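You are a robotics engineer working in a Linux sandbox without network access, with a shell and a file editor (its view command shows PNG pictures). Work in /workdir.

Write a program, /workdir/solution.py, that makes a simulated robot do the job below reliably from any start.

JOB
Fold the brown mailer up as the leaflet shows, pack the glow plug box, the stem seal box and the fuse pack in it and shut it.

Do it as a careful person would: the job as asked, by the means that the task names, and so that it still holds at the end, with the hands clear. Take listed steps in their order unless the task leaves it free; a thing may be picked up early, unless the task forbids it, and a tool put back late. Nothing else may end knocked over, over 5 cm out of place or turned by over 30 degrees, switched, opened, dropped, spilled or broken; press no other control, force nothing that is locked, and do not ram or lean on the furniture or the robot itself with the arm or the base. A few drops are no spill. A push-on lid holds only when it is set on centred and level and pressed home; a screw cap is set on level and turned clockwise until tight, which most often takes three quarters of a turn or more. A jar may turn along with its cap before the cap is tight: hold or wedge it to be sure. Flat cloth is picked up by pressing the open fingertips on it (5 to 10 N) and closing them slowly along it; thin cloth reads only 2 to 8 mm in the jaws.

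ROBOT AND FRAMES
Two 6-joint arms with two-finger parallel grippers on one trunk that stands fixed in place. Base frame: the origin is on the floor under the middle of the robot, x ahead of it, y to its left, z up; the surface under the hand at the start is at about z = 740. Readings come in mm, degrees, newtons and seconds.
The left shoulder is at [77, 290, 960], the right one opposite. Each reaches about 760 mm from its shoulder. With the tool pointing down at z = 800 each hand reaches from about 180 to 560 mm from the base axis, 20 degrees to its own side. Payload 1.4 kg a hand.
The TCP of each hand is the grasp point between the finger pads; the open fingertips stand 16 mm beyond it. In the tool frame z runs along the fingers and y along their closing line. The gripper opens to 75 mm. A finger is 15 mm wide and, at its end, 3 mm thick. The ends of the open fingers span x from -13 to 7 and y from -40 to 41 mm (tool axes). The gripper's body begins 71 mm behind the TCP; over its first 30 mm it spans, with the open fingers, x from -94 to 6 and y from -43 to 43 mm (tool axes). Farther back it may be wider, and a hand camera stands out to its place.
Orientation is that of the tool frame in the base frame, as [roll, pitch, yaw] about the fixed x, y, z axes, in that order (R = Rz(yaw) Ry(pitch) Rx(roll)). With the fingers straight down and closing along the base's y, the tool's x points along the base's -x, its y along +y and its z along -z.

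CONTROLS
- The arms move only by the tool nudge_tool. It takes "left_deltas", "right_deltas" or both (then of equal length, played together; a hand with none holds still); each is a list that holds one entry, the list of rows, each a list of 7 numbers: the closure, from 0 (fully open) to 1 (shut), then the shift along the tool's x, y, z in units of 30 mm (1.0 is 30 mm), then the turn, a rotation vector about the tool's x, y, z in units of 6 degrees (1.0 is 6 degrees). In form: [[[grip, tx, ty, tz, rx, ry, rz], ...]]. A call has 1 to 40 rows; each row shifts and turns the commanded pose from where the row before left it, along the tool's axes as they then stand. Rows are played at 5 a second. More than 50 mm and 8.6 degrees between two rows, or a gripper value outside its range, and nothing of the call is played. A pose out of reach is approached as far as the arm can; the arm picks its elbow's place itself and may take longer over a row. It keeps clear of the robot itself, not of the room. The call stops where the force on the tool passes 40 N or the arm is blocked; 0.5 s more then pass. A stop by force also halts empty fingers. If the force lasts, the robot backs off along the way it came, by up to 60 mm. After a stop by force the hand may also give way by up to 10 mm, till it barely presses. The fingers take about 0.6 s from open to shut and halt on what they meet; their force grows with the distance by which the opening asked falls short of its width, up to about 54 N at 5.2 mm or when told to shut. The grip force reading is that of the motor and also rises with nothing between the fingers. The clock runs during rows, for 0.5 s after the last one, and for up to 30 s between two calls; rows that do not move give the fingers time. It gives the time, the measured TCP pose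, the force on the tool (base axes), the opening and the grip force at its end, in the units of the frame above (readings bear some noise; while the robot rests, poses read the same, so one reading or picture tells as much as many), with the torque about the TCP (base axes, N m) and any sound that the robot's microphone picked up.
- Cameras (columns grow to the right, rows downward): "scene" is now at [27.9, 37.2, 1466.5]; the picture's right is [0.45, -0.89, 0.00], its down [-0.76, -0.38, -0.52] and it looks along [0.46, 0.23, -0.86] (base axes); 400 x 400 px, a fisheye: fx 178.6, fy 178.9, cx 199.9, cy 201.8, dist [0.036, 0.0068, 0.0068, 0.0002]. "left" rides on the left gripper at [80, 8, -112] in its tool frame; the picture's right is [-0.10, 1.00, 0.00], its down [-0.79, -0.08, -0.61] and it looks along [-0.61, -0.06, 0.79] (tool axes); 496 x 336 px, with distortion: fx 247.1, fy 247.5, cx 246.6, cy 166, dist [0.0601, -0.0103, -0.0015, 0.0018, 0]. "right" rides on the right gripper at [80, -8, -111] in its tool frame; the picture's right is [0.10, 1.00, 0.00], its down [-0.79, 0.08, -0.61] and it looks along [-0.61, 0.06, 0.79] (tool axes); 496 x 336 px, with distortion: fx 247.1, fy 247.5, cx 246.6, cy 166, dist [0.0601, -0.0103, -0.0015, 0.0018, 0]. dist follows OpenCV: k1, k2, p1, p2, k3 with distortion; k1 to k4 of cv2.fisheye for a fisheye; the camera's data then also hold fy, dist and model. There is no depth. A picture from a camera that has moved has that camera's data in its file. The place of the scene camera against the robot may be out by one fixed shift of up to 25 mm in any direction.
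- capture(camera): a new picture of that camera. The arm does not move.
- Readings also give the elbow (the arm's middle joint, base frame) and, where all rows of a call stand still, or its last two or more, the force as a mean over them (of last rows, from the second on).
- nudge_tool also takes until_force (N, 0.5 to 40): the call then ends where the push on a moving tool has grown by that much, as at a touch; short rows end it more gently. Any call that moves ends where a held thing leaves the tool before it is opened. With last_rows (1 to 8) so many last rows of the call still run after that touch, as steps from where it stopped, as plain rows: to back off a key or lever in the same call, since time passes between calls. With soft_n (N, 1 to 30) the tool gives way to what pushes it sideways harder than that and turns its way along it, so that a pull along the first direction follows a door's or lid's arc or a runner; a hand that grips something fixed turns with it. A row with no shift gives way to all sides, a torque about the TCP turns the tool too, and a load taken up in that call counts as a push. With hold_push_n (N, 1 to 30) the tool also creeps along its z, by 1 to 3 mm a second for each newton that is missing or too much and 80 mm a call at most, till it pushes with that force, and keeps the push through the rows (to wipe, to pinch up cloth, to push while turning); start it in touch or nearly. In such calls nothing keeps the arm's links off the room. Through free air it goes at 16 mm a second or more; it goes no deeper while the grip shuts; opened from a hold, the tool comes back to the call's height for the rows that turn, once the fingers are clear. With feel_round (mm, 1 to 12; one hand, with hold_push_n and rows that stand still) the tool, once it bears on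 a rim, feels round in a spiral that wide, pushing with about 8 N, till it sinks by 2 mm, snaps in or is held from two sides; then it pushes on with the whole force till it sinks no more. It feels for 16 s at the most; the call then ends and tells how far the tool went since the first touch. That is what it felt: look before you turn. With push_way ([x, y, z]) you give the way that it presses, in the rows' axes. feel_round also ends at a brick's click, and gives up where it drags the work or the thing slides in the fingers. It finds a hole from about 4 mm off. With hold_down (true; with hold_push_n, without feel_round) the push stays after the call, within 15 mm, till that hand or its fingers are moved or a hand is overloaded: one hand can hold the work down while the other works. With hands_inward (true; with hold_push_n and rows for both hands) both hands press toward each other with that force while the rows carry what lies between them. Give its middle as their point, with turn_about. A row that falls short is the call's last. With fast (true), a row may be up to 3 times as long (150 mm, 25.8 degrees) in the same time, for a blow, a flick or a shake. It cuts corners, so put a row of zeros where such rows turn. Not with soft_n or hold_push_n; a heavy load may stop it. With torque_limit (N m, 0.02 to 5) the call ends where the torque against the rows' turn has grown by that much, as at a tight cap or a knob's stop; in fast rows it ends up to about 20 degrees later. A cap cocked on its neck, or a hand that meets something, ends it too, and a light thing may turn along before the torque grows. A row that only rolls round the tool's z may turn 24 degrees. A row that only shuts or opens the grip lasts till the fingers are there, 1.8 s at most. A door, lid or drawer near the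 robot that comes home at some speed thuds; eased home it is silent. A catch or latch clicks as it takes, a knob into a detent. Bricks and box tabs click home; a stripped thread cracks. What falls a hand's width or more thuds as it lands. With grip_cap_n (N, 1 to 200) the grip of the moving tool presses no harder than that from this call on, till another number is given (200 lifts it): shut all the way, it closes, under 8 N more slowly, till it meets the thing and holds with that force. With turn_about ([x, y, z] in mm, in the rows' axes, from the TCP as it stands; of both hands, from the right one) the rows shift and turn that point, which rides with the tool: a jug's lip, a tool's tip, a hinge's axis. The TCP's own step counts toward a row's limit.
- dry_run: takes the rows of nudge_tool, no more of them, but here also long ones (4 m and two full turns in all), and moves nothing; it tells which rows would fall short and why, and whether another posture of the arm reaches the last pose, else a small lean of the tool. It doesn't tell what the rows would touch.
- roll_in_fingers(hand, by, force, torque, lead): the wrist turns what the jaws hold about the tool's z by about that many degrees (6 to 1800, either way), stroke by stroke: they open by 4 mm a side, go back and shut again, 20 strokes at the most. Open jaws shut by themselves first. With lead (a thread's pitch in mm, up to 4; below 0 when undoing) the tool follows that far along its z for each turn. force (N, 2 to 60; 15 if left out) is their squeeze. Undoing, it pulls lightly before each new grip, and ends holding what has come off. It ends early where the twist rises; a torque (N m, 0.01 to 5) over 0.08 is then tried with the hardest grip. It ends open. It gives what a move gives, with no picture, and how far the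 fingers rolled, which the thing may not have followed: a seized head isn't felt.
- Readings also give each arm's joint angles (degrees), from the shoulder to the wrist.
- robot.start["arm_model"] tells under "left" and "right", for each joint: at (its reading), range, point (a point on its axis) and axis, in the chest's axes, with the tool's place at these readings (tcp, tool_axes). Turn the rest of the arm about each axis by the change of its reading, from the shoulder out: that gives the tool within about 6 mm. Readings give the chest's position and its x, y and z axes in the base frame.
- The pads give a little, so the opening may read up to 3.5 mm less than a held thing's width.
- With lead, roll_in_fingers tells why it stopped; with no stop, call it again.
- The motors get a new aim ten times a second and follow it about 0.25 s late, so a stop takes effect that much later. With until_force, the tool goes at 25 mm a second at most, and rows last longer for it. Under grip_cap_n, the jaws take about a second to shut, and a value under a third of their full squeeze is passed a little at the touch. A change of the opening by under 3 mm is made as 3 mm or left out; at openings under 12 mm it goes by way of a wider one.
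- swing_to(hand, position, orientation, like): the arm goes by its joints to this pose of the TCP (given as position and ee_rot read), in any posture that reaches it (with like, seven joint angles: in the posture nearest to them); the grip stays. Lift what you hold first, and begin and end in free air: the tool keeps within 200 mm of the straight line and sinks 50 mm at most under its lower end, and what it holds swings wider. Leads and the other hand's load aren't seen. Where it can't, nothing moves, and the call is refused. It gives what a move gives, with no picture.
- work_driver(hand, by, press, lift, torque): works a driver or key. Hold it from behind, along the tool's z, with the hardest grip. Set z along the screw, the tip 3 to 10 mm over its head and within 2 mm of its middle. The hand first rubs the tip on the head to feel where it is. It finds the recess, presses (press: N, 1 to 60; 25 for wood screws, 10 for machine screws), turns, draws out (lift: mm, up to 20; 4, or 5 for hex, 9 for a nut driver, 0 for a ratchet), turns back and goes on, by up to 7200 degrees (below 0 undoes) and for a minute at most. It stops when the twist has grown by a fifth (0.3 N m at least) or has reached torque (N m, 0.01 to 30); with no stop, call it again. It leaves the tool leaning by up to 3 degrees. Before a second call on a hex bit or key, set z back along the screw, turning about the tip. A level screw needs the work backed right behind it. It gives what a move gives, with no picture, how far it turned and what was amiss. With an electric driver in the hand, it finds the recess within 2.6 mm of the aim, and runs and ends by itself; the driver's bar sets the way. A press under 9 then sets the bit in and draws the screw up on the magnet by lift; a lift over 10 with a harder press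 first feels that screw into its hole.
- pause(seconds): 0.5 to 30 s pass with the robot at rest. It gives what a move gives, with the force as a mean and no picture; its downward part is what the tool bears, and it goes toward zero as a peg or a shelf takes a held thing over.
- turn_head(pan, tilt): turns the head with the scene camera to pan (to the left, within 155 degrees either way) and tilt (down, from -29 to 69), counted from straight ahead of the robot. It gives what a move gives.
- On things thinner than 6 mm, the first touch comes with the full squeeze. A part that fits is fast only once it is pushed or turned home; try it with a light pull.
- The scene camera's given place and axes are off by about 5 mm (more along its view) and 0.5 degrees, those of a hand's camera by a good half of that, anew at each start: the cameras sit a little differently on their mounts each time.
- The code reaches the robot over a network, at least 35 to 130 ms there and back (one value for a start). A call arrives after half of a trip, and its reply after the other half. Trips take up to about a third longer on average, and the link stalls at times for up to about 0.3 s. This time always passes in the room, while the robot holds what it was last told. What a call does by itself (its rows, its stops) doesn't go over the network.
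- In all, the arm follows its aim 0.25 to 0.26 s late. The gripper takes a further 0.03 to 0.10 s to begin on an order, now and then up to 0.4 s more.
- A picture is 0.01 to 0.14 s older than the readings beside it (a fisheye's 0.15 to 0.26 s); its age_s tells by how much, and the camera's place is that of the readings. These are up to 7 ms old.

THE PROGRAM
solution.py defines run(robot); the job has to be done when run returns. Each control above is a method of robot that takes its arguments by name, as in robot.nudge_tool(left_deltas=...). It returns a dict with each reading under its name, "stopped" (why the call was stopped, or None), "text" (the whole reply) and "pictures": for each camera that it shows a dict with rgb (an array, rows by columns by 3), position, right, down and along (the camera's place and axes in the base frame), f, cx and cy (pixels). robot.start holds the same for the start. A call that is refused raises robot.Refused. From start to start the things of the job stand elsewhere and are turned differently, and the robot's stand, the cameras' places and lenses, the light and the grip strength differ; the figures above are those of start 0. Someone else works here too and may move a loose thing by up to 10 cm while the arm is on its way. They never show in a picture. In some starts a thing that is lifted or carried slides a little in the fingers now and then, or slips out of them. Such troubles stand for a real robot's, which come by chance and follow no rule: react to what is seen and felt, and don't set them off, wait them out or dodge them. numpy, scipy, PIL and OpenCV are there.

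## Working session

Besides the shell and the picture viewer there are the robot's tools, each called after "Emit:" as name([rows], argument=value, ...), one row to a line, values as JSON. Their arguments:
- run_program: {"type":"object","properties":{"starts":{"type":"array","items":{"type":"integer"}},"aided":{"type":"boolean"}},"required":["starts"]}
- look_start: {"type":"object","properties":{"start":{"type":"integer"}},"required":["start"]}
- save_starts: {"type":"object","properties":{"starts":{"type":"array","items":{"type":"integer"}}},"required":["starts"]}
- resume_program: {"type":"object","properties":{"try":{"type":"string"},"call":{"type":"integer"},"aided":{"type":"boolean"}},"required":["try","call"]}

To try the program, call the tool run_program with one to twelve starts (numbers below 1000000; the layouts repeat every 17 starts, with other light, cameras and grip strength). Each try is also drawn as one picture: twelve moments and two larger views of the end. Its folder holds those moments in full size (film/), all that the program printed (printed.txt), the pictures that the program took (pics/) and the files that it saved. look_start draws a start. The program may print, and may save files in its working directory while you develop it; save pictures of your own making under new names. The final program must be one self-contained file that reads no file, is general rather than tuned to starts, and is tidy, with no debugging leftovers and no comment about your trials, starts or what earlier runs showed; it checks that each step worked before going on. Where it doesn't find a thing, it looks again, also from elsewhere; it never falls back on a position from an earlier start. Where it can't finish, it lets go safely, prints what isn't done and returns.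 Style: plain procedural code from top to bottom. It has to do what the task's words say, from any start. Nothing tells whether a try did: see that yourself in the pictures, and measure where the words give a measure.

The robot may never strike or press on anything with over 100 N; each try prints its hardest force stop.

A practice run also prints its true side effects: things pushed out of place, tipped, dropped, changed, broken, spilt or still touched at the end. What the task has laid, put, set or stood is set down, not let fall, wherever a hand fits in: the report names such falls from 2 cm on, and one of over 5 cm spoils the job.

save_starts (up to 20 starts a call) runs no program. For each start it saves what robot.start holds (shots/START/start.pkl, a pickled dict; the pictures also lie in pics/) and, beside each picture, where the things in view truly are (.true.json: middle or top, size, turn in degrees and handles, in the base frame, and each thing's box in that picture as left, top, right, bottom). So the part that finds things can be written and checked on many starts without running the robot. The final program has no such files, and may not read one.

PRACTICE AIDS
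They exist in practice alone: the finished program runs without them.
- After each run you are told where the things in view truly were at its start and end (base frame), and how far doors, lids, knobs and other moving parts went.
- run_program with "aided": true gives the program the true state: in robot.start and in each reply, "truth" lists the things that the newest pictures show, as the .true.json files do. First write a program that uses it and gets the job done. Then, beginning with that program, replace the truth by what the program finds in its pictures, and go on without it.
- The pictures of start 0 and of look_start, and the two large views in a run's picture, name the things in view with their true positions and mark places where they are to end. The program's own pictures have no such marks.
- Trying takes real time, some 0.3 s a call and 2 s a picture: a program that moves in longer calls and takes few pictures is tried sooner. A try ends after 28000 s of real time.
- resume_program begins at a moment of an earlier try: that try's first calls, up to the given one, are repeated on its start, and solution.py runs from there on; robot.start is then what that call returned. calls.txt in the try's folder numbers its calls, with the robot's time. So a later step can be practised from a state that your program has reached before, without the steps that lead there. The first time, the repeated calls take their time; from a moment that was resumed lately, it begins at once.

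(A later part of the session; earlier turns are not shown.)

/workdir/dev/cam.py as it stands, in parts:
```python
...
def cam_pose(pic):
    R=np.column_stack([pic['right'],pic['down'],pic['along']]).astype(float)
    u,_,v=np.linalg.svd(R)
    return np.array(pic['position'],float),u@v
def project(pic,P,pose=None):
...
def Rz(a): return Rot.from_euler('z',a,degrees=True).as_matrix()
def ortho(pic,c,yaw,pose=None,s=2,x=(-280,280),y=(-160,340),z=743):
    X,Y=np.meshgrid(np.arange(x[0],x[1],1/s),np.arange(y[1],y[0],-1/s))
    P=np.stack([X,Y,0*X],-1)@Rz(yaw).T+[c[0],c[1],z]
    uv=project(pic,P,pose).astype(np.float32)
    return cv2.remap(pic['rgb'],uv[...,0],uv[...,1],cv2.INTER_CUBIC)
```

View /workdir/tmp/a.png

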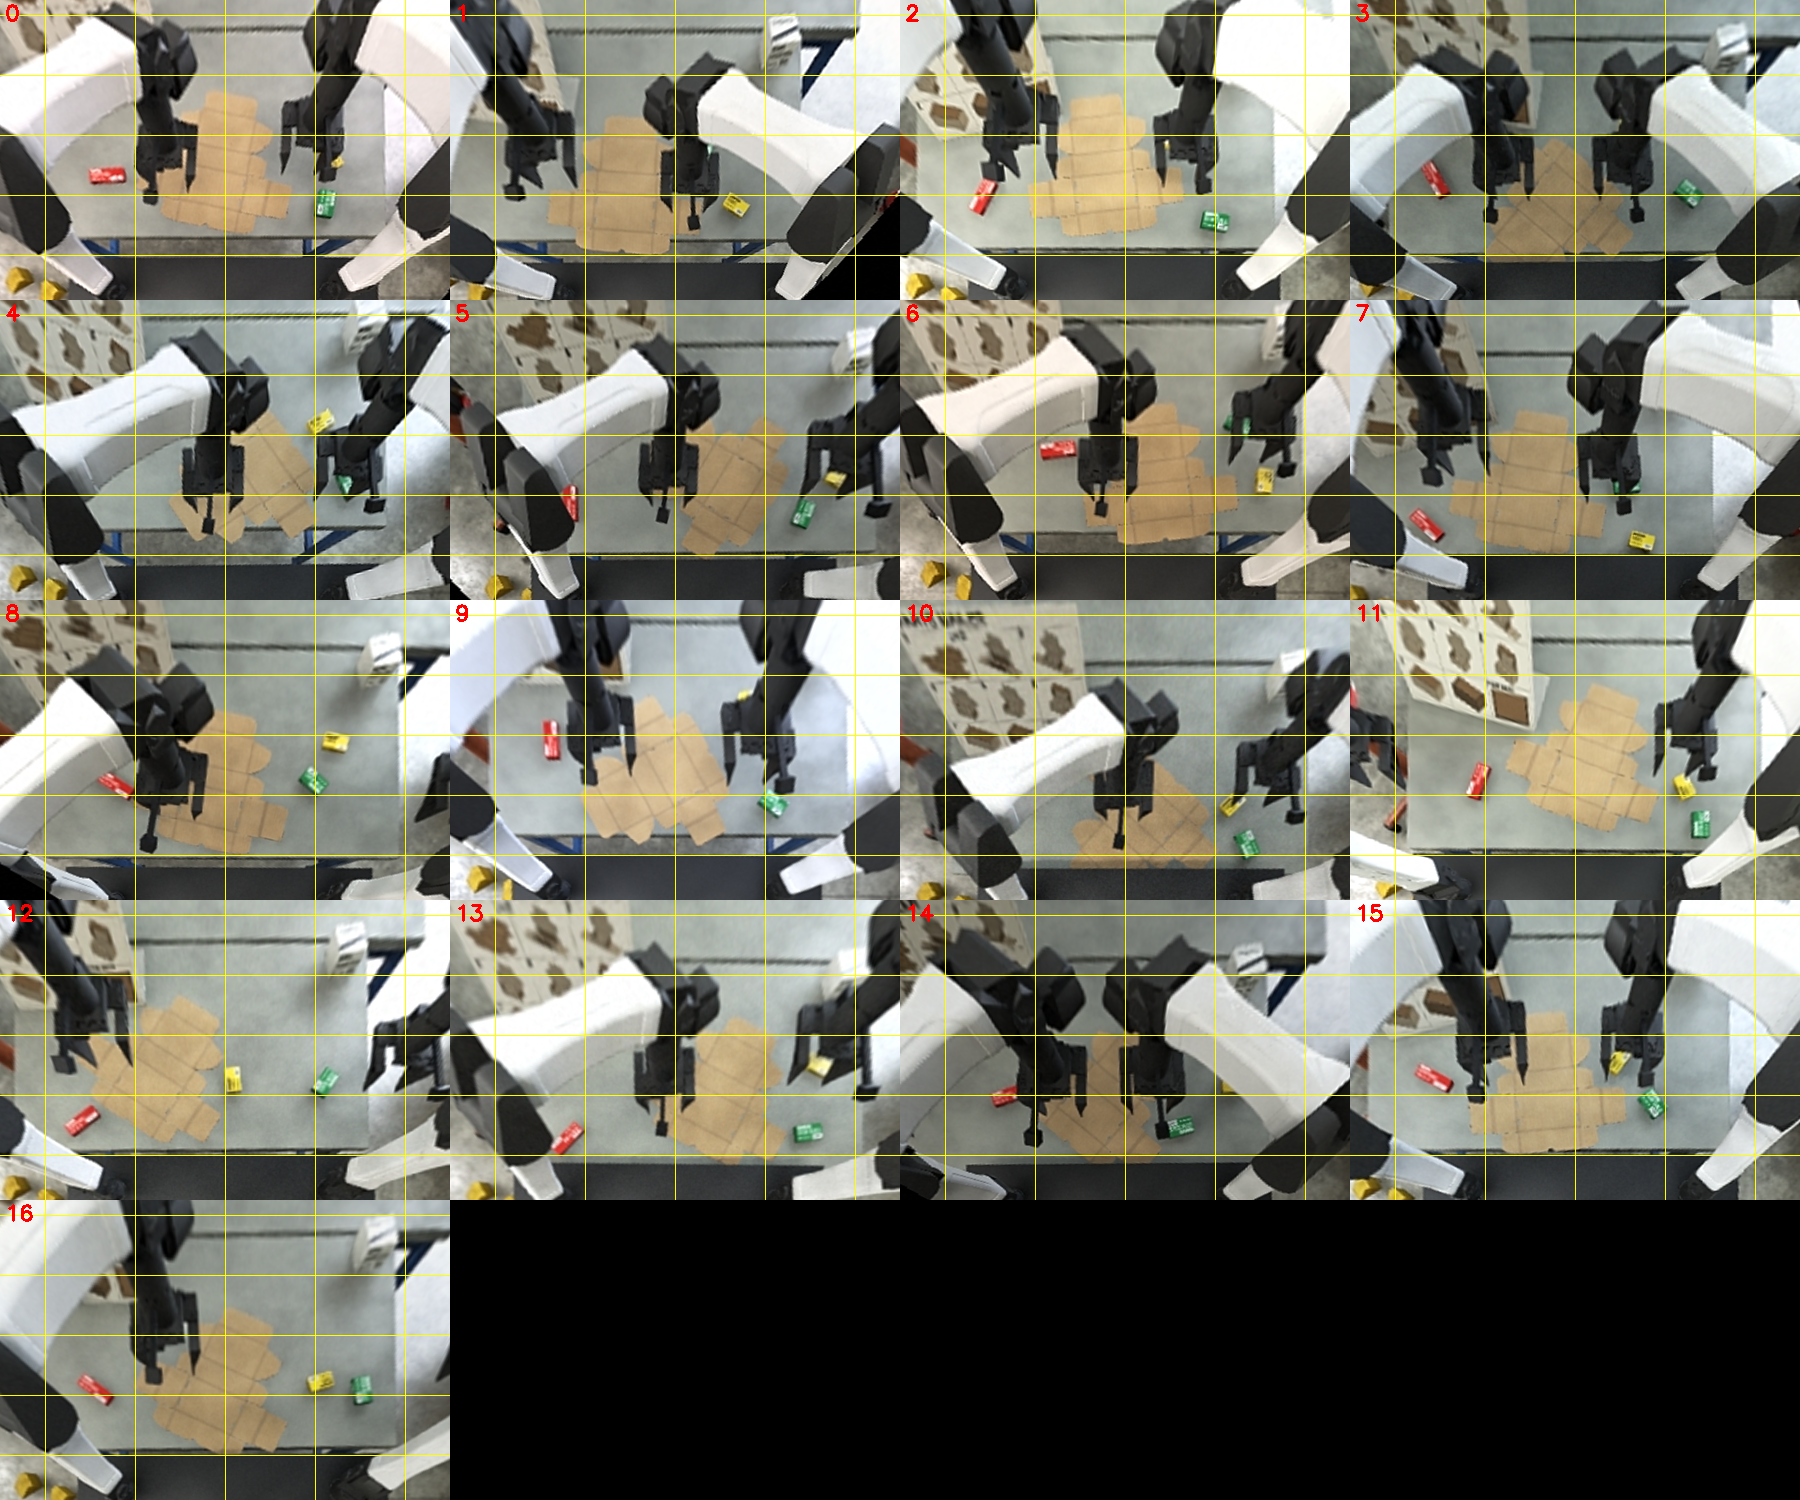

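```bash
cd /workdir
python3 - <<'EOF'
import sys;sys.path.insert(0,'dev')
from cam import *
import pickle
from PIL import Image
from scipy.optimize import minimize
from scipy.ndimage import map_coordinates, gaussian_filter
rec=pickle.load(open('runs/006_start0/rec.pkl','rb'))
segs=[((-95,-61.5),(95,-61.5)),((-95,61.5),(95,61.5)),((-90,134.5),(90,134.5)),((-88,254),(88,254))]
for s in(-1,1): segs+=[((s*103,-55),(s*103,55)),((s*179.7,-55),(s*179.7,55)),((s*99.8,-128),(s*99.8,-68)),((s*99.8,128),(s*99.8,68)),((s*92,140),(s*92,248))]
P=np.vstack([np.linspace(a,b,30) for a,b in segs]);P=np.c_[P,0*P[:,0]]@Rz(-101.8).T+[424.6,24.8,743]
out=[]
for i in [2,0,12]:
    pic=rec[i]['pic'];rgb=pic['rgb'].astype(float);g=rgb[...,0]+rgb[...,1]
    br=cv2.erode(((rgb[...,0]-rgb[...,2])>30).astype(np.uint8),np.ones((5,5)))
    p0,R0=cam_pose(pic);c=np.array([424,24,743.])
    def po(x):
        Q=Rot.from_rotvec(x[3:]/300).as_matrix();return Q@(p0-c)+c+x[:3],Q@R0
    best=None
    for t in range(12):
        x=np.random.randn(6)*5 if t else np.zeros(6)
        for sg in (3,1.5,0.9):
            d=np.clip(gaussian_filter(g,sg)-gaussian_filter(g,sg*2.2),-12/sg,12/sg)*br
            f=lambda x:map_coordinates(d,project(pic,P,po(x))[:,::-1].T,order=1).mean()
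            r=minimize(f,x,method='Powell',options=dict(xtol=0.01,ftol=1e-5,maxfev=1500),bounds=[(v-8,v+8) for v in x]);x=r.x
        if best is None or r.fun<best[0]: best=(r.fun,x)
    print(i,best[0],best[1].round(1))
    out.append(ortho(pic,(424.6,24.8),-101.8,po(best[1]),s=3,x=(-270,270),y=(-150,335)))
def grid(im):
    im=im.copy()
    for v in range(-260,270,20):
        im[:,(v+270)*3]=im[:,(v+270)*3]*0.6+np.array([0,0,100]);cv2.putText(im,str(v),((v+270)*3-12,12),0,0.4,(255,0,0),1)
    for v in range(-140,335,20):
        im[(335-v)*3]=im[(335-v)*3]*0.6+np.array([0,0,100]);cv2.putText(im,str(v),(0,(335-v)*3+4),0,0.4,(255,0,0),1)
    return im
im=out[0].copy();im[(335+30)*3:]=out[1][(335+30)*3:]
Image.fromarray(grid(im)).save('tmp/a.png')
EOF
```

```text
2 -5.266240723592974 [ -0.3   0.5   0.1  15.1  -9.1 -10.2]
0 -4.076201927697909 [ -0.8  -5.7   2.4  11.7  -8.6 -13.9]
12 -3.304883860518477 [  6.4   2.5  -5.7  -0.8  -7.5 -16.3]
```

View /workdir/tmp/a.png

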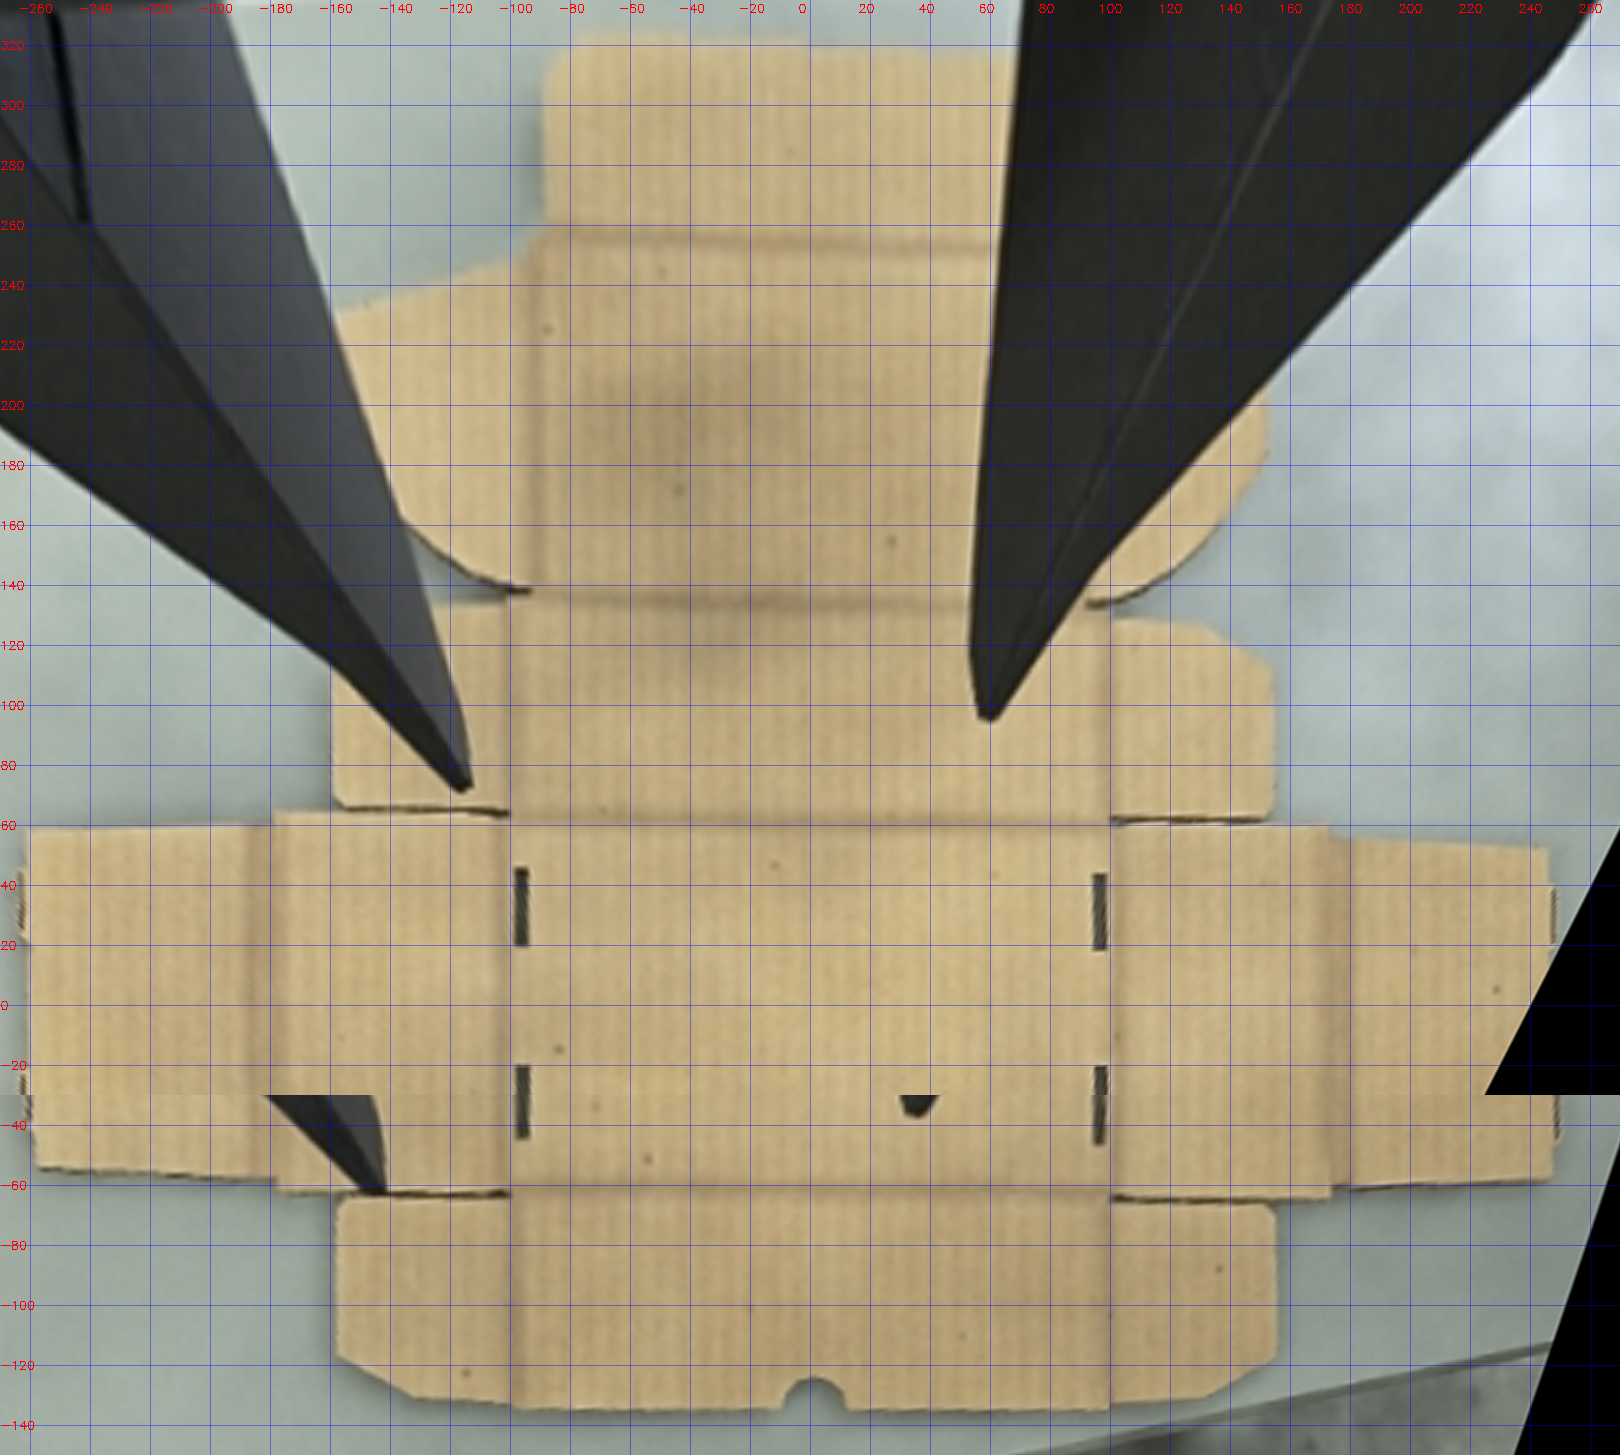

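```bash
cd /workdir; ls; ls dev runs; cat dev/lib1.py; cat dev/mk.sh dev/last.sh
```

```text
dev
pics
runs
shots
solution.py
start0
tmp
dev:
cam.py
kin.py
last.sh
lib0.py
lib1.py
mk.sh
mont.py

runs:
002_start1
003_start11
004_start11
005_start11
006_start0
007_start0
008_start0
009_start0
010_start0
011_start0
012_start0
013_start0
import numpy as np, json, os, sys, pickle
from scipy.spatial.transform import Rotation as Rot
np.set_printoptions(precision=1,suppress=True,linewidth=200)
LOG=open('log.txt','w')
def log(*a):
    print(*a,file=LOG,flush=True)
def E(ax,a): return Rot.from_euler(ax,a,degrees=True).as_matrix()
DOWN=np.diag([-1.,1,-1])
HANDS=('left','right')
C={};G={};S={'n':0}
REC=[]
SHORT={'front wall':'F','back wall':'B','lid':'lid','tuck flap':'tuck'}
for s in ('left','right'):
    for k,v in {'front ear':'fe','back ear':'be','outer wall':'o','wall top':'t','inner wall':'i','lid wing':'w'}.items(): SHORT[s+' '+k]=s[0].upper()+v
def pose(h,r=None):
    r=r or S['r']
    return np.array(r[h+'_position'],float), Rot.from_euler('xyz',r[h+'_ee_rot'],degrees=True).as_matrix()
def init(robot):
    S['robot']=robot;S['r']=robot.start
    if 'left_position' not in robot.start: S['r']=robot.pause(seconds=0.5)
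    for h in HANDS:
        C[h]=pose(h);G[h]=float(np.clip(1-S['r'][h+'_opening']/75,0,1))
        if G[h]>0.9: G[h]=1.
    setbox()
def truth(name,r=None):
    return next((t for t in (r or S['r']).get('truth',[]) if t['name']==name),None)
def setbox(r=None):
    m=truth('brown mailer',r)
    if m: S['box']=(np.array([*m['centre'][:2],740.]),E('z',m['yaw']))
def parts(r=None):
    r=r or S['r'];m=truth('brown mailer',r)
    s=' '.join(f"{SHORT[t['name'][13:]]}={t['now']:.0f}" for t in sorted(r.get('truth',[]),key=lambda t:t['name']) if 'now' in t and abs(t['now'])>1)
    return (f"box {m['centre']} {m['yaw']} tilt {m['tilt']} " if m else '')+s
def B(x,y,z): return S['box'][0]+S['box'][1]@np.array([x,y,z],float)
def toB(p): return S['box'][1].T@(p-S['box'][0])
def tool(yaw=0,pitch=0,roll=0):
    "orientation in the box frame: yaw 0 = slanted side toward +Y; pitch>0 points the fingers toward that side; roll>0 points them to the left of it"
    return S['box'][1]@E('z',90+yaw)@E('y',-pitch)@E('x',roll)@DOWN
TIP=np.array([0,0,16.])
def W(p,R,g=None,pt=TIP): return (B(*p)-R@np.array(pt,float),R,g)
def tipB(h):
    p,R=pose(h);return toB(p+R@TIP)
def move(step=30,ang=7,wait=0,tag='',**k):
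    paths={h:k.pop(h) for h in HANDS if h in k}
    paths={h:(v if isinstance(v,list) else [v]) for h,v in paths.items()}
    m=max(len(v) for v in paths.values())
    seq={h:[(*C[h],G[h])] for h in paths}
    for i in range(m):
        tg={h:v[min(i,len(v)-1)] for h,v in paths.items()}
        n=1
        for h,(p,R,g) in tg.items():
            p0,R0,_=seq[h][-1]
            n=max(n,int(np.ceil(np.linalg.norm(p-p0)/step-1e-6)),int(np.ceil(np.degrees(Rot.from_matrix(R0.T@R).magnitude())/ang-1e-6)))
        for h,(p,R,g) in tg.items():
            p0,R0,g0=seq[h][-1];rv=Rot.from_matrix(R0.T@R).as_rotvec()
            for j in range(1,n+1):
                Rj=R0@Rot.from_rotvec(rv*j/n).as_matrix()
                t=(p0+R0@TIP)*(1-j/n)+(p+R@TIP)*j/n
                seq[h].append((t-Rj@TIP,Rj,g0 if g is None else g))
    for h in paths: seq[h]+=[seq[h][-1]]*wait
    N=len(seq[h])-1
    for a in range(0,N,40):
        b=min(N,a+40);rows={}
        for h,s in seq.items():
            rows[h+'_deltas']=[[[float(s[i+1][2]),*map(float,s[i][1].T@(s[i+1][0]-s[i][0])/30),*map(float,np.degrees(Rot.from_matrix(s[i][1].T@s[i+1][1]).as_rotvec())/6)] for i in range(a,b)]]
        r=S['r']=S['robot'].nudge_tool(**rows,**k);S['n']+=1
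        extra=[l for l in r['text'].split('\n') if not l.startswith(('t:','left_','right_','chest','head','left joints','right joints'))]
        bad=r['stopped'] or 'short by' in r['text']
        for h in paths:
            C[h]=seq[h][b][:2];G[h]=seq[h][b][2]
            if bad or 'hold_push_n' in k or 'soft_n' in k: C[h]=pose(h)
        if bad: break
    s=f"[{S['n']}] {r['t']} {tag} "
    for h in paths:
        s+=f"{h[0]} tip{tipB(h)} err{S['box'][1].T@(pose(h)[0]-seq[h][b][0])} F{S['box'][1].T@r[h+'_contact_force']} o{r[h+'_opening']} "
    log(s,'|',parts(),*extra)
    return r
def rel(h,d,g=None): return (C[h][0]+S['box'][1]@np.array(d,float),C[h][1],g)
def snap(cam):
    c=S['robot'].capture(camera=cam);S['n']+=1
    REC.append(dict(cam=cam,n=S['n'],pic=c['pictures'][cam],truth=c.get('truth'),r={k:v for k,v in S['r'].items() if k not in('pictures','truth')}))
    pickle.dump(REC,open('rec.pkl','wb'))
    log(f"[{S['n']}] snap",cam,parts(c))
    return c
def head(pan,tilt):
    S['r']=S['robot'].turn_head(pan=pan,tilt=tilt);S['n']+=1
def pause(t):
    S['r']=S['robot'].pause(seconds=t);S['n']+=1
    log(f"[{S['n']}] pause",*[f"{h[0]} tip{tipB(h)} F{S['box'][1].T@S['r'][h+'_contact_force']}" for h in HANDS],parts())
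#!/bin/bash
cat dev/lib1.py - > solution.py
#!/bin/bash
d=$(ls -d runs/*/ | sort -V | tail -1)
cat ${d}log.txt | sed -E 's/\.0\b//g; s/\. / /g; s/\.\]/]/g; s/  */ /g; s/\[ /[/g; s/the force on the tool changed by as much as was asked; the commanded pose now lies on the row.s line, as far along as the tool got/TOUCH/; s/tilt 0 //'
tail -5 ${d}printed.txt
```

```bash
cd /workdir; cat dev/cam.py; cat dev/kin.py; cat dev/mont.py; sed -n '/^def run/,$p' solution.py; nproc; free -g; python3 -c "import cv2, scipy, numpy; print(cv2.__version__, scipy.__version__, numpy.__version__)"; pip list 2>/dev/null | head -50
```

```text
import numpy as np, cv2
from scipy.spatial.transform import Rotation as Rot
def cam_pose(pic):
    R=np.column_stack([pic['right'],pic['down'],pic['along']]).astype(float)
    u,_,v=np.linalg.svd(R)
    return np.array(pic['position'],float),u@v
def project(pic,P,pose=None):
    p,R=pose or cam_pose(pic)
    q=(np.asarray(P,float)-p)@R
    k=pic['dist']
    if pic['model']=='fisheye':
        r=np.hypot(q[...,0],q[...,1])+1e-9;t=np.arctan2(r,q[...,2]);t2=t*t
        s=t*(1+t2*(k[0]+t2*(k[1]+t2*(k[2]+t2*k[3]))))/r
        x,y=q[...,0]*s,q[...,1]*s
    else:
        z=np.maximum(q[...,2],1e-3);a,b=np.clip(q[...,0]/z,-1.6,1.6),np.clip(q[...,1]/z,-1.6,1.6);r2=a*a+b*b
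        s=1+r2*(k[0]+r2*(k[1]+r2*k[4]))
        x=a*s+2*k[2]*a*b+k[3]*(r2+2*a*a);y=b*s+k[2]*(r2+2*b*b)+2*k[3]*a*b
    return np.stack([pic['f']*x+pic['cx'],pic['fy']*y+pic['cy']],-1)
def Rz(a): return Rot.from_euler('z',a,degrees=True).as_matrix()
def ortho(pic,c,yaw,pose=None,s=2,x=(-280,280),y=(-160,340),z=743):
    X,Y=np.meshgrid(np.arange(x[0],x[1],1/s),np.arange(y[1],y[0],-1/s))
    P=np.stack([X,Y,0*X],-1)@Rz(yaw).T+[c[0],c[1],z]
    uv=project(pic,P,pose).astype(np.float32)
    return cv2.remap(pic['rgb'],uv[...,0],uv[...,1],cv2.INTER_CUBIC)
import numpy as np, pickle
from scipy.spatial.transform import Rotation as Rot
S0=pickle.load(open('/workdir/shots/0/start.pkl','rb'))
AM=S0['arm_model']; CH=np.array([0,0,960.])
J=[0,1,3,4,5,6]
def rodr(a,t):
    K=np.array([[0,-a[2],a[1]],[a[2],0,-a[0]],[-a[1],a[0],0]])
    return np.eye(3)+np.sin(t)*K+(1-np.cos(t))*K@K
def fk(h,q,full=False):
    m=AM[h];R=np.eye(3);t=CH.copy();ax=[];pt=[]
    for i,j in enumerate(J):
        a=np.array(m['axis'][j]);a/=np.linalg.norm(a);p=np.array(m['point'][j])
        ax.append(R@a);pt.append(R@p+t)
        Q=rodr(a,np.radians(q[i]-m['at'][j]))
        t=R@(p-Q@p)+t;R=R@Q
    p=R@np.array(m['tcp'])+t;T=R@np.array(m['tool_axes']).T
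    return (p,T,np.array(ax),np.array(pt)) if full else (p,T)
LIM={h:np.array(AM[h]['range'])[J] for h in AM}
def ik(h,p,R,q=None):
    q=np.array([10,20,90,50,90,0.]) if q is None else np.array(q,float)
    for it in range(60):
        c,T,ax,pt=fk(h,q,True)
        e=np.r_[p-c,200*Rot.from_matrix(R@T.T).as_rotvec()]
        if np.linalg.norm(e)<0.05: break
        Jm=np.vstack([np.cross(ax,c-pt).T,200*ax.T])
        d=np.linalg.solve(Jm.T@Jm+25*np.eye(6),Jm.T@e)
        q=q+np.degrees(d)*min(1,0.4/np.abs(d).max())
    q=(q+180)%360-180
    m=np.minimum(q-LIM[h][:,0],LIM[h][:,1]-q)
    return q,np.linalg.norm(e),m.min()
def E(ax,a): return Rot.from_euler(ax,a,degrees=True).as_matrix()
DOWN=np.diag([-1.,1,-1])
if __name__=='__main__':
    np.set_printoptions(precision=1,suppress=True,linewidth=150)
    for s in (1,5,9):
        S=pickle.load(open(f'/workdir/shots/{s}/start.pkl','rb'))
        for h in AM:
            p,T=fk(h,np.array(S[h+'_joint angles'])[J]);print(p-S[h+'_position'],Rot.from_matrix(T).as_euler('xyz',degrees=True),S[h+'_ee_rot'])
    for h in ['right']:
      for name,R in [('down',DOWN),('fwd30',E('y',-30)@DOWN),('back20',E('y',20)@DOWN),('back40',E('y',40)@DOWN),('in30',E('z',90)@E('y',-30)@DOWN),('in60',E('z',90)@E('y',-60)@DOWN),('out30 yaw90',E('z',90)@E('y',30)@DOWN),('yaw-90',E('z',-90)@DOWN),('yaw-90 in30',E('z',-90)@E('y',30)@DOWN),('yaw180',E('z',150)@DOWN)]:
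        print(name)
        for z in (756,830,900):
          print(z,' | '.join(''.join('#' if (lambda r:r[1]<1 and r[2]>2)(ik(h,np.array([x,y,z]),R)) else '.' for x in range(200,701,50)) for y in (200,100,0,-100,-200,-300)))
import sys
from PIL import Image, ImageDraw
def mont(files,out,cols=2,scale=2,rot=0,crop=None,label=True):
    ims=[]
    for f in files:
        im=Image.open(f).convert('RGB')
        if rot and ('left' in f or 'right' in f): im=im.rotate(rot)
        if crop: im=im.crop(crop)
        im=im.resize((int(im.width*scale),int(im.height*scale)),Image.LANCZOS)
        if label: ImageDraw.Draw(im).text((4,4),f.split('/')[-1],fill=(255,0,255))
        ims.append(im)
    w=max(i.width for i in ims);h=max(i.height for i in ims)
    W=Image.new('RGB',(w*cols,h*((len(ims)+cols-1)//cols)))
    for i,x in enumerate(ims): W.paste(x,((i%cols)*w,(i//cols)*h))
    W.save(out)
if __name__=='__main__':
    import argparse
    a=argparse.ArgumentParser();a.add_argument('files',nargs='+');a.add_argument('-o',default='tmp/a.png');a.add_argument('-c',type=int,default=2);a.add_argument('-s',type=float,default=1);a.add_argument('-r',type=int,default=0);a.add_argument('--crop',default=None)
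    a=a.parse_args();mont(a.files,a.o,a.c,a.s,a.r,tuple(map(int,a.crop.split(','))) if a.crop else None)
def run(robot):
    init(robot)
    head(0,60)
    Rr=tool(90,10);Rl=tool(0,0,-10);pt=(0,20,16);g=1-40/75
    move(right=W((85,-97,60),Rr,1),left=W((-163,-97,40),Rl,g,pt),wait=2)
    snap('scene')
    move(right=W((85,-97,12),Rr,1),left=W((-163,-97,10),Rl,g,pt),wait=1)
    move(left=rel('left',(0,0,-25)),until_force=4,step=2)
    z=toB(C['left'][0]+Rl@np.array(pt))[2]
    move(right=W((85,-97,-6),Rr,1),wait=2,step=5)
    move(left=W((-141,-97,z+0.5),Rl,g,pt),step=3)
    move(left=[W((-100-41*np.cos(a),-97,z+2+41*np.sin(a)),Rl,g,pt) for a in np.radians(range(4,100,6))],wait=1)
    move(left=rel('left',(-35,0,30)),wait=2)
    pause(2)
    snap('left')
    R=tool(0,0,-25)
    for amax in (70,90,110,130,150,170,90):
        move(left=[W((-170,-97,75),R,1),W((-160,-97,20),R,1)])
        wp=[]
        for a in range(30,amax+1,10):
            t=np.radians(a);r=42
            wp.append(W((-100-r*np.cos(t)-4*np.sin(t),-97,1.5+r*np.sin(t)-4*np.cos(t)),R,1))
        move(left=wp,wait=2,tag=f'to {amax}')
        move(left=wp[::-1][:7],wait=1)
        pause(3)
    pause(20)
2
               total        used        free      shared  buff/cache   available
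Mem:               3           0           3           0           0           3
Swap:              0           0           0
4.12.0 1.16.1 2.3.5
```

View /workdir/start0/pics/000_scene.png

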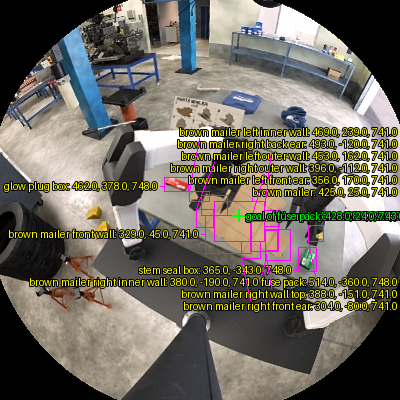

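```bash
cd /workdir; ls runs/013_start0 runs/013_start0/* tmp shots/0 shots/0/*| head -100; cat shots/0/pics/*scene*.true.json | head -80
```

```text
runs/013_start0/calls.txt
runs/013_start0/film.png
runs/013_start0/log.txt
runs/013_start0/printed.txt
runs/013_start0/rec.pkl
runs/013_start0/solution.py
shots/0/start.pkl

runs/013_start0:
calls.txt
film
film.png
log.txt
pics
printed.txt
rec.pkl
solution.py

runs/013_start0/film:
00_0s.png
01_10s.png
02_16s.png
03_29s.png
04_36s.png
05_49s.png
06_56s.png
07_67s.png
08_72s.png
09_84s.png
10_92s.png
11_113s.png

runs/013_start0/pics:
000_left.json
000_left.png
000_right.json
000_right.png
000_scene.json
000_scene.png
003_scene.json
003_scene.png
013_left.json
013_left.png

shots/0:
pics
start.pkl

shots/0/pics:
000_left.json
000_left.png
000_left.true.json
000_right.json
000_right.png
000_right.true.json
000_scene.json
000_scene.png
000_scene.true.json

tmp:
a.png
b.png
{"time_s": 0.0, "things": [{"name": "brown mailer", "centre": [425.0, 25.0, 741.0], "size": [206.0, 123.0, 3.0], "yaw": -102.0, "tilt": 0, "foot_top_z": [740.0, 743.0], "box": [214, 201, 264, 241]}, {"name": "glow plug box", "centre": [462.0, 378.0, 748.0], "size": [115.0, 42.0, 17.0], "yaw": -87.0, "tilt": 0, "foot_top_z": [740.0, 757.0], "box": [164, 177, 188, 191]}, {"name": "brown mailer inside", "top": [428.0, 24.0, 743.0], "size": [162.0, 96.0], "yaw": -102.0}, {"name": "stem seal box", "centre": [365.0, -343.0, 748.0], "size": [85.0, 54.0, 17.0], "yaw": 170.0, "tilt": 0, "foot_top_z": [740.0, 757.0], "box": [298, 247, 316, 271]}, {"name": "fuse pack", "centre": [514.0, -360.0, 748.0], "size": [76.0, 46.0, 17.0], "yaw": 35.0, "tilt": 0, "foot_top_z": [740.0, 757.0], "box": [308, 225, 323, 241]}, {"name": "brown mailer right inner wall", "centre": [380.0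, -190.0, 741.0], "handles": [[374.0, -217.0, 741.0]], "moves": "turns", "axis": [-0.98, 0.2, 0.0], "pivot": [387.0, -154.0, 741.0], "now": 0.0, "shut_open": [90.0, 0.0], "box": [265, 229, 290, 260]}, {"name": "brown mailer right wall top", "centre": [388.0, -151.0, 741.0], "moves": "turns", "axis": [-0.98, 0.2, 0.0], "pivot": [388.0, -148.0, 741.0], "now": 0.0, "shut_open": [90.0, 0.0], "box": [265, 230, 277, 250]}, {"name": "brown mailer left front ear", "centre": [356.0, 170.0, 741.0], "handles": [[364.0, 190.0, 741.0]], "moves": "turns", "axis": [0.98, -0.2, 0.0], "pivot": [348.0, 143.0, 741.0], "now": -0.0, "shut_open": [90.0, 0.0], "box": [196, 209, 213, 227]}, {"name": "brown mailer front wall", "centre": [329.0, 45.0, 741.0], "moves": "turns", "axis": [0.2, 0.98, 0.0], "pivot": [364.0, 37.0, 741.0], "now": 0.0, "shut_open": [90.0, 0.0], "box": [205, 215, 251, 253]}, {"name": "brown mailer right outer wall", "centre": [396.0, -112.0, 741.0], "moves": "turns", "axis": [-0.98, 0.2, 0.0], "pivot": [403.0, -76.0, 741.0], "now": 0.0, "shut_open": [90.0, 0.0], "box": [250, 221, 278, 251]}, {"name": "brown mailer right front ear", "centre": [304.0, -80.0, 741.0], "handles": [[303.0, -102.0, 741.0]], "moves": "turns", "axis": [-0.98, 0.2, 0.0], "pivot": [307.0, -53.0, 741.0], "now": -0.0, "shut_open": [90.0, 0.0], "box": [241, 241, 260, 258]}, {"name": "brown mailer left outer wall", "centre": [453.0, 162.0, 741.0], "moves": "turns", "axis": [0.98, -0.2, 0.0], "pivot": [446.0, 126.0, 741.0], "now": 0.0, "shut_open": [90.0, 0.0], "box": [201, 195, 227, 215]}, {"name": "brown mailer right back ear", "centre": [493.0, -120.0, 741.0], "handles": [[485.0, -140.0, 741.0]], "moves": "turns", "axis": [-0.98, 0.2, 0.0], "pivot": [501.0, -93.0, 741.0], "now": 0.0, "shut_open": [90.0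, 0.0], "box": [264, 210, 279, 226]}, {"name": "brown mailer left wall top", "centre": [461.0, 201.0, 741.0], "moves": "turns", "axis": [0.98, -0.2, 0.0], "pivot": [461.0, 197.0, 741.0], "now": 0.0, "shut_open": [90.0, 0.0]}, {"name": "brown mailer left inner wall", "centre": [469.0, 239.0, 741.0], "handles": [[475.0, 267.0, 741.0]], "moves": "turns", "axis": [0.98, -0.2, 0.0], "pivot": [462.0, 204.0, 741.0], "now": 0.0, "shut_open": [90.0, 0.0], "box": [189, 191, 209, 201]}, {"name": "brown mailer left back ear", "centre": [545.0, 130.0, 741.0], "handles": [[546.0, 152.0, 741.0]], "moves": "turns", "axis": [0.98, -0.2, 0.0], "pivot": [542.0, 102.0, 741.0], "now": 0.0, "shut_open": [90.0, 0.0]}]}
```

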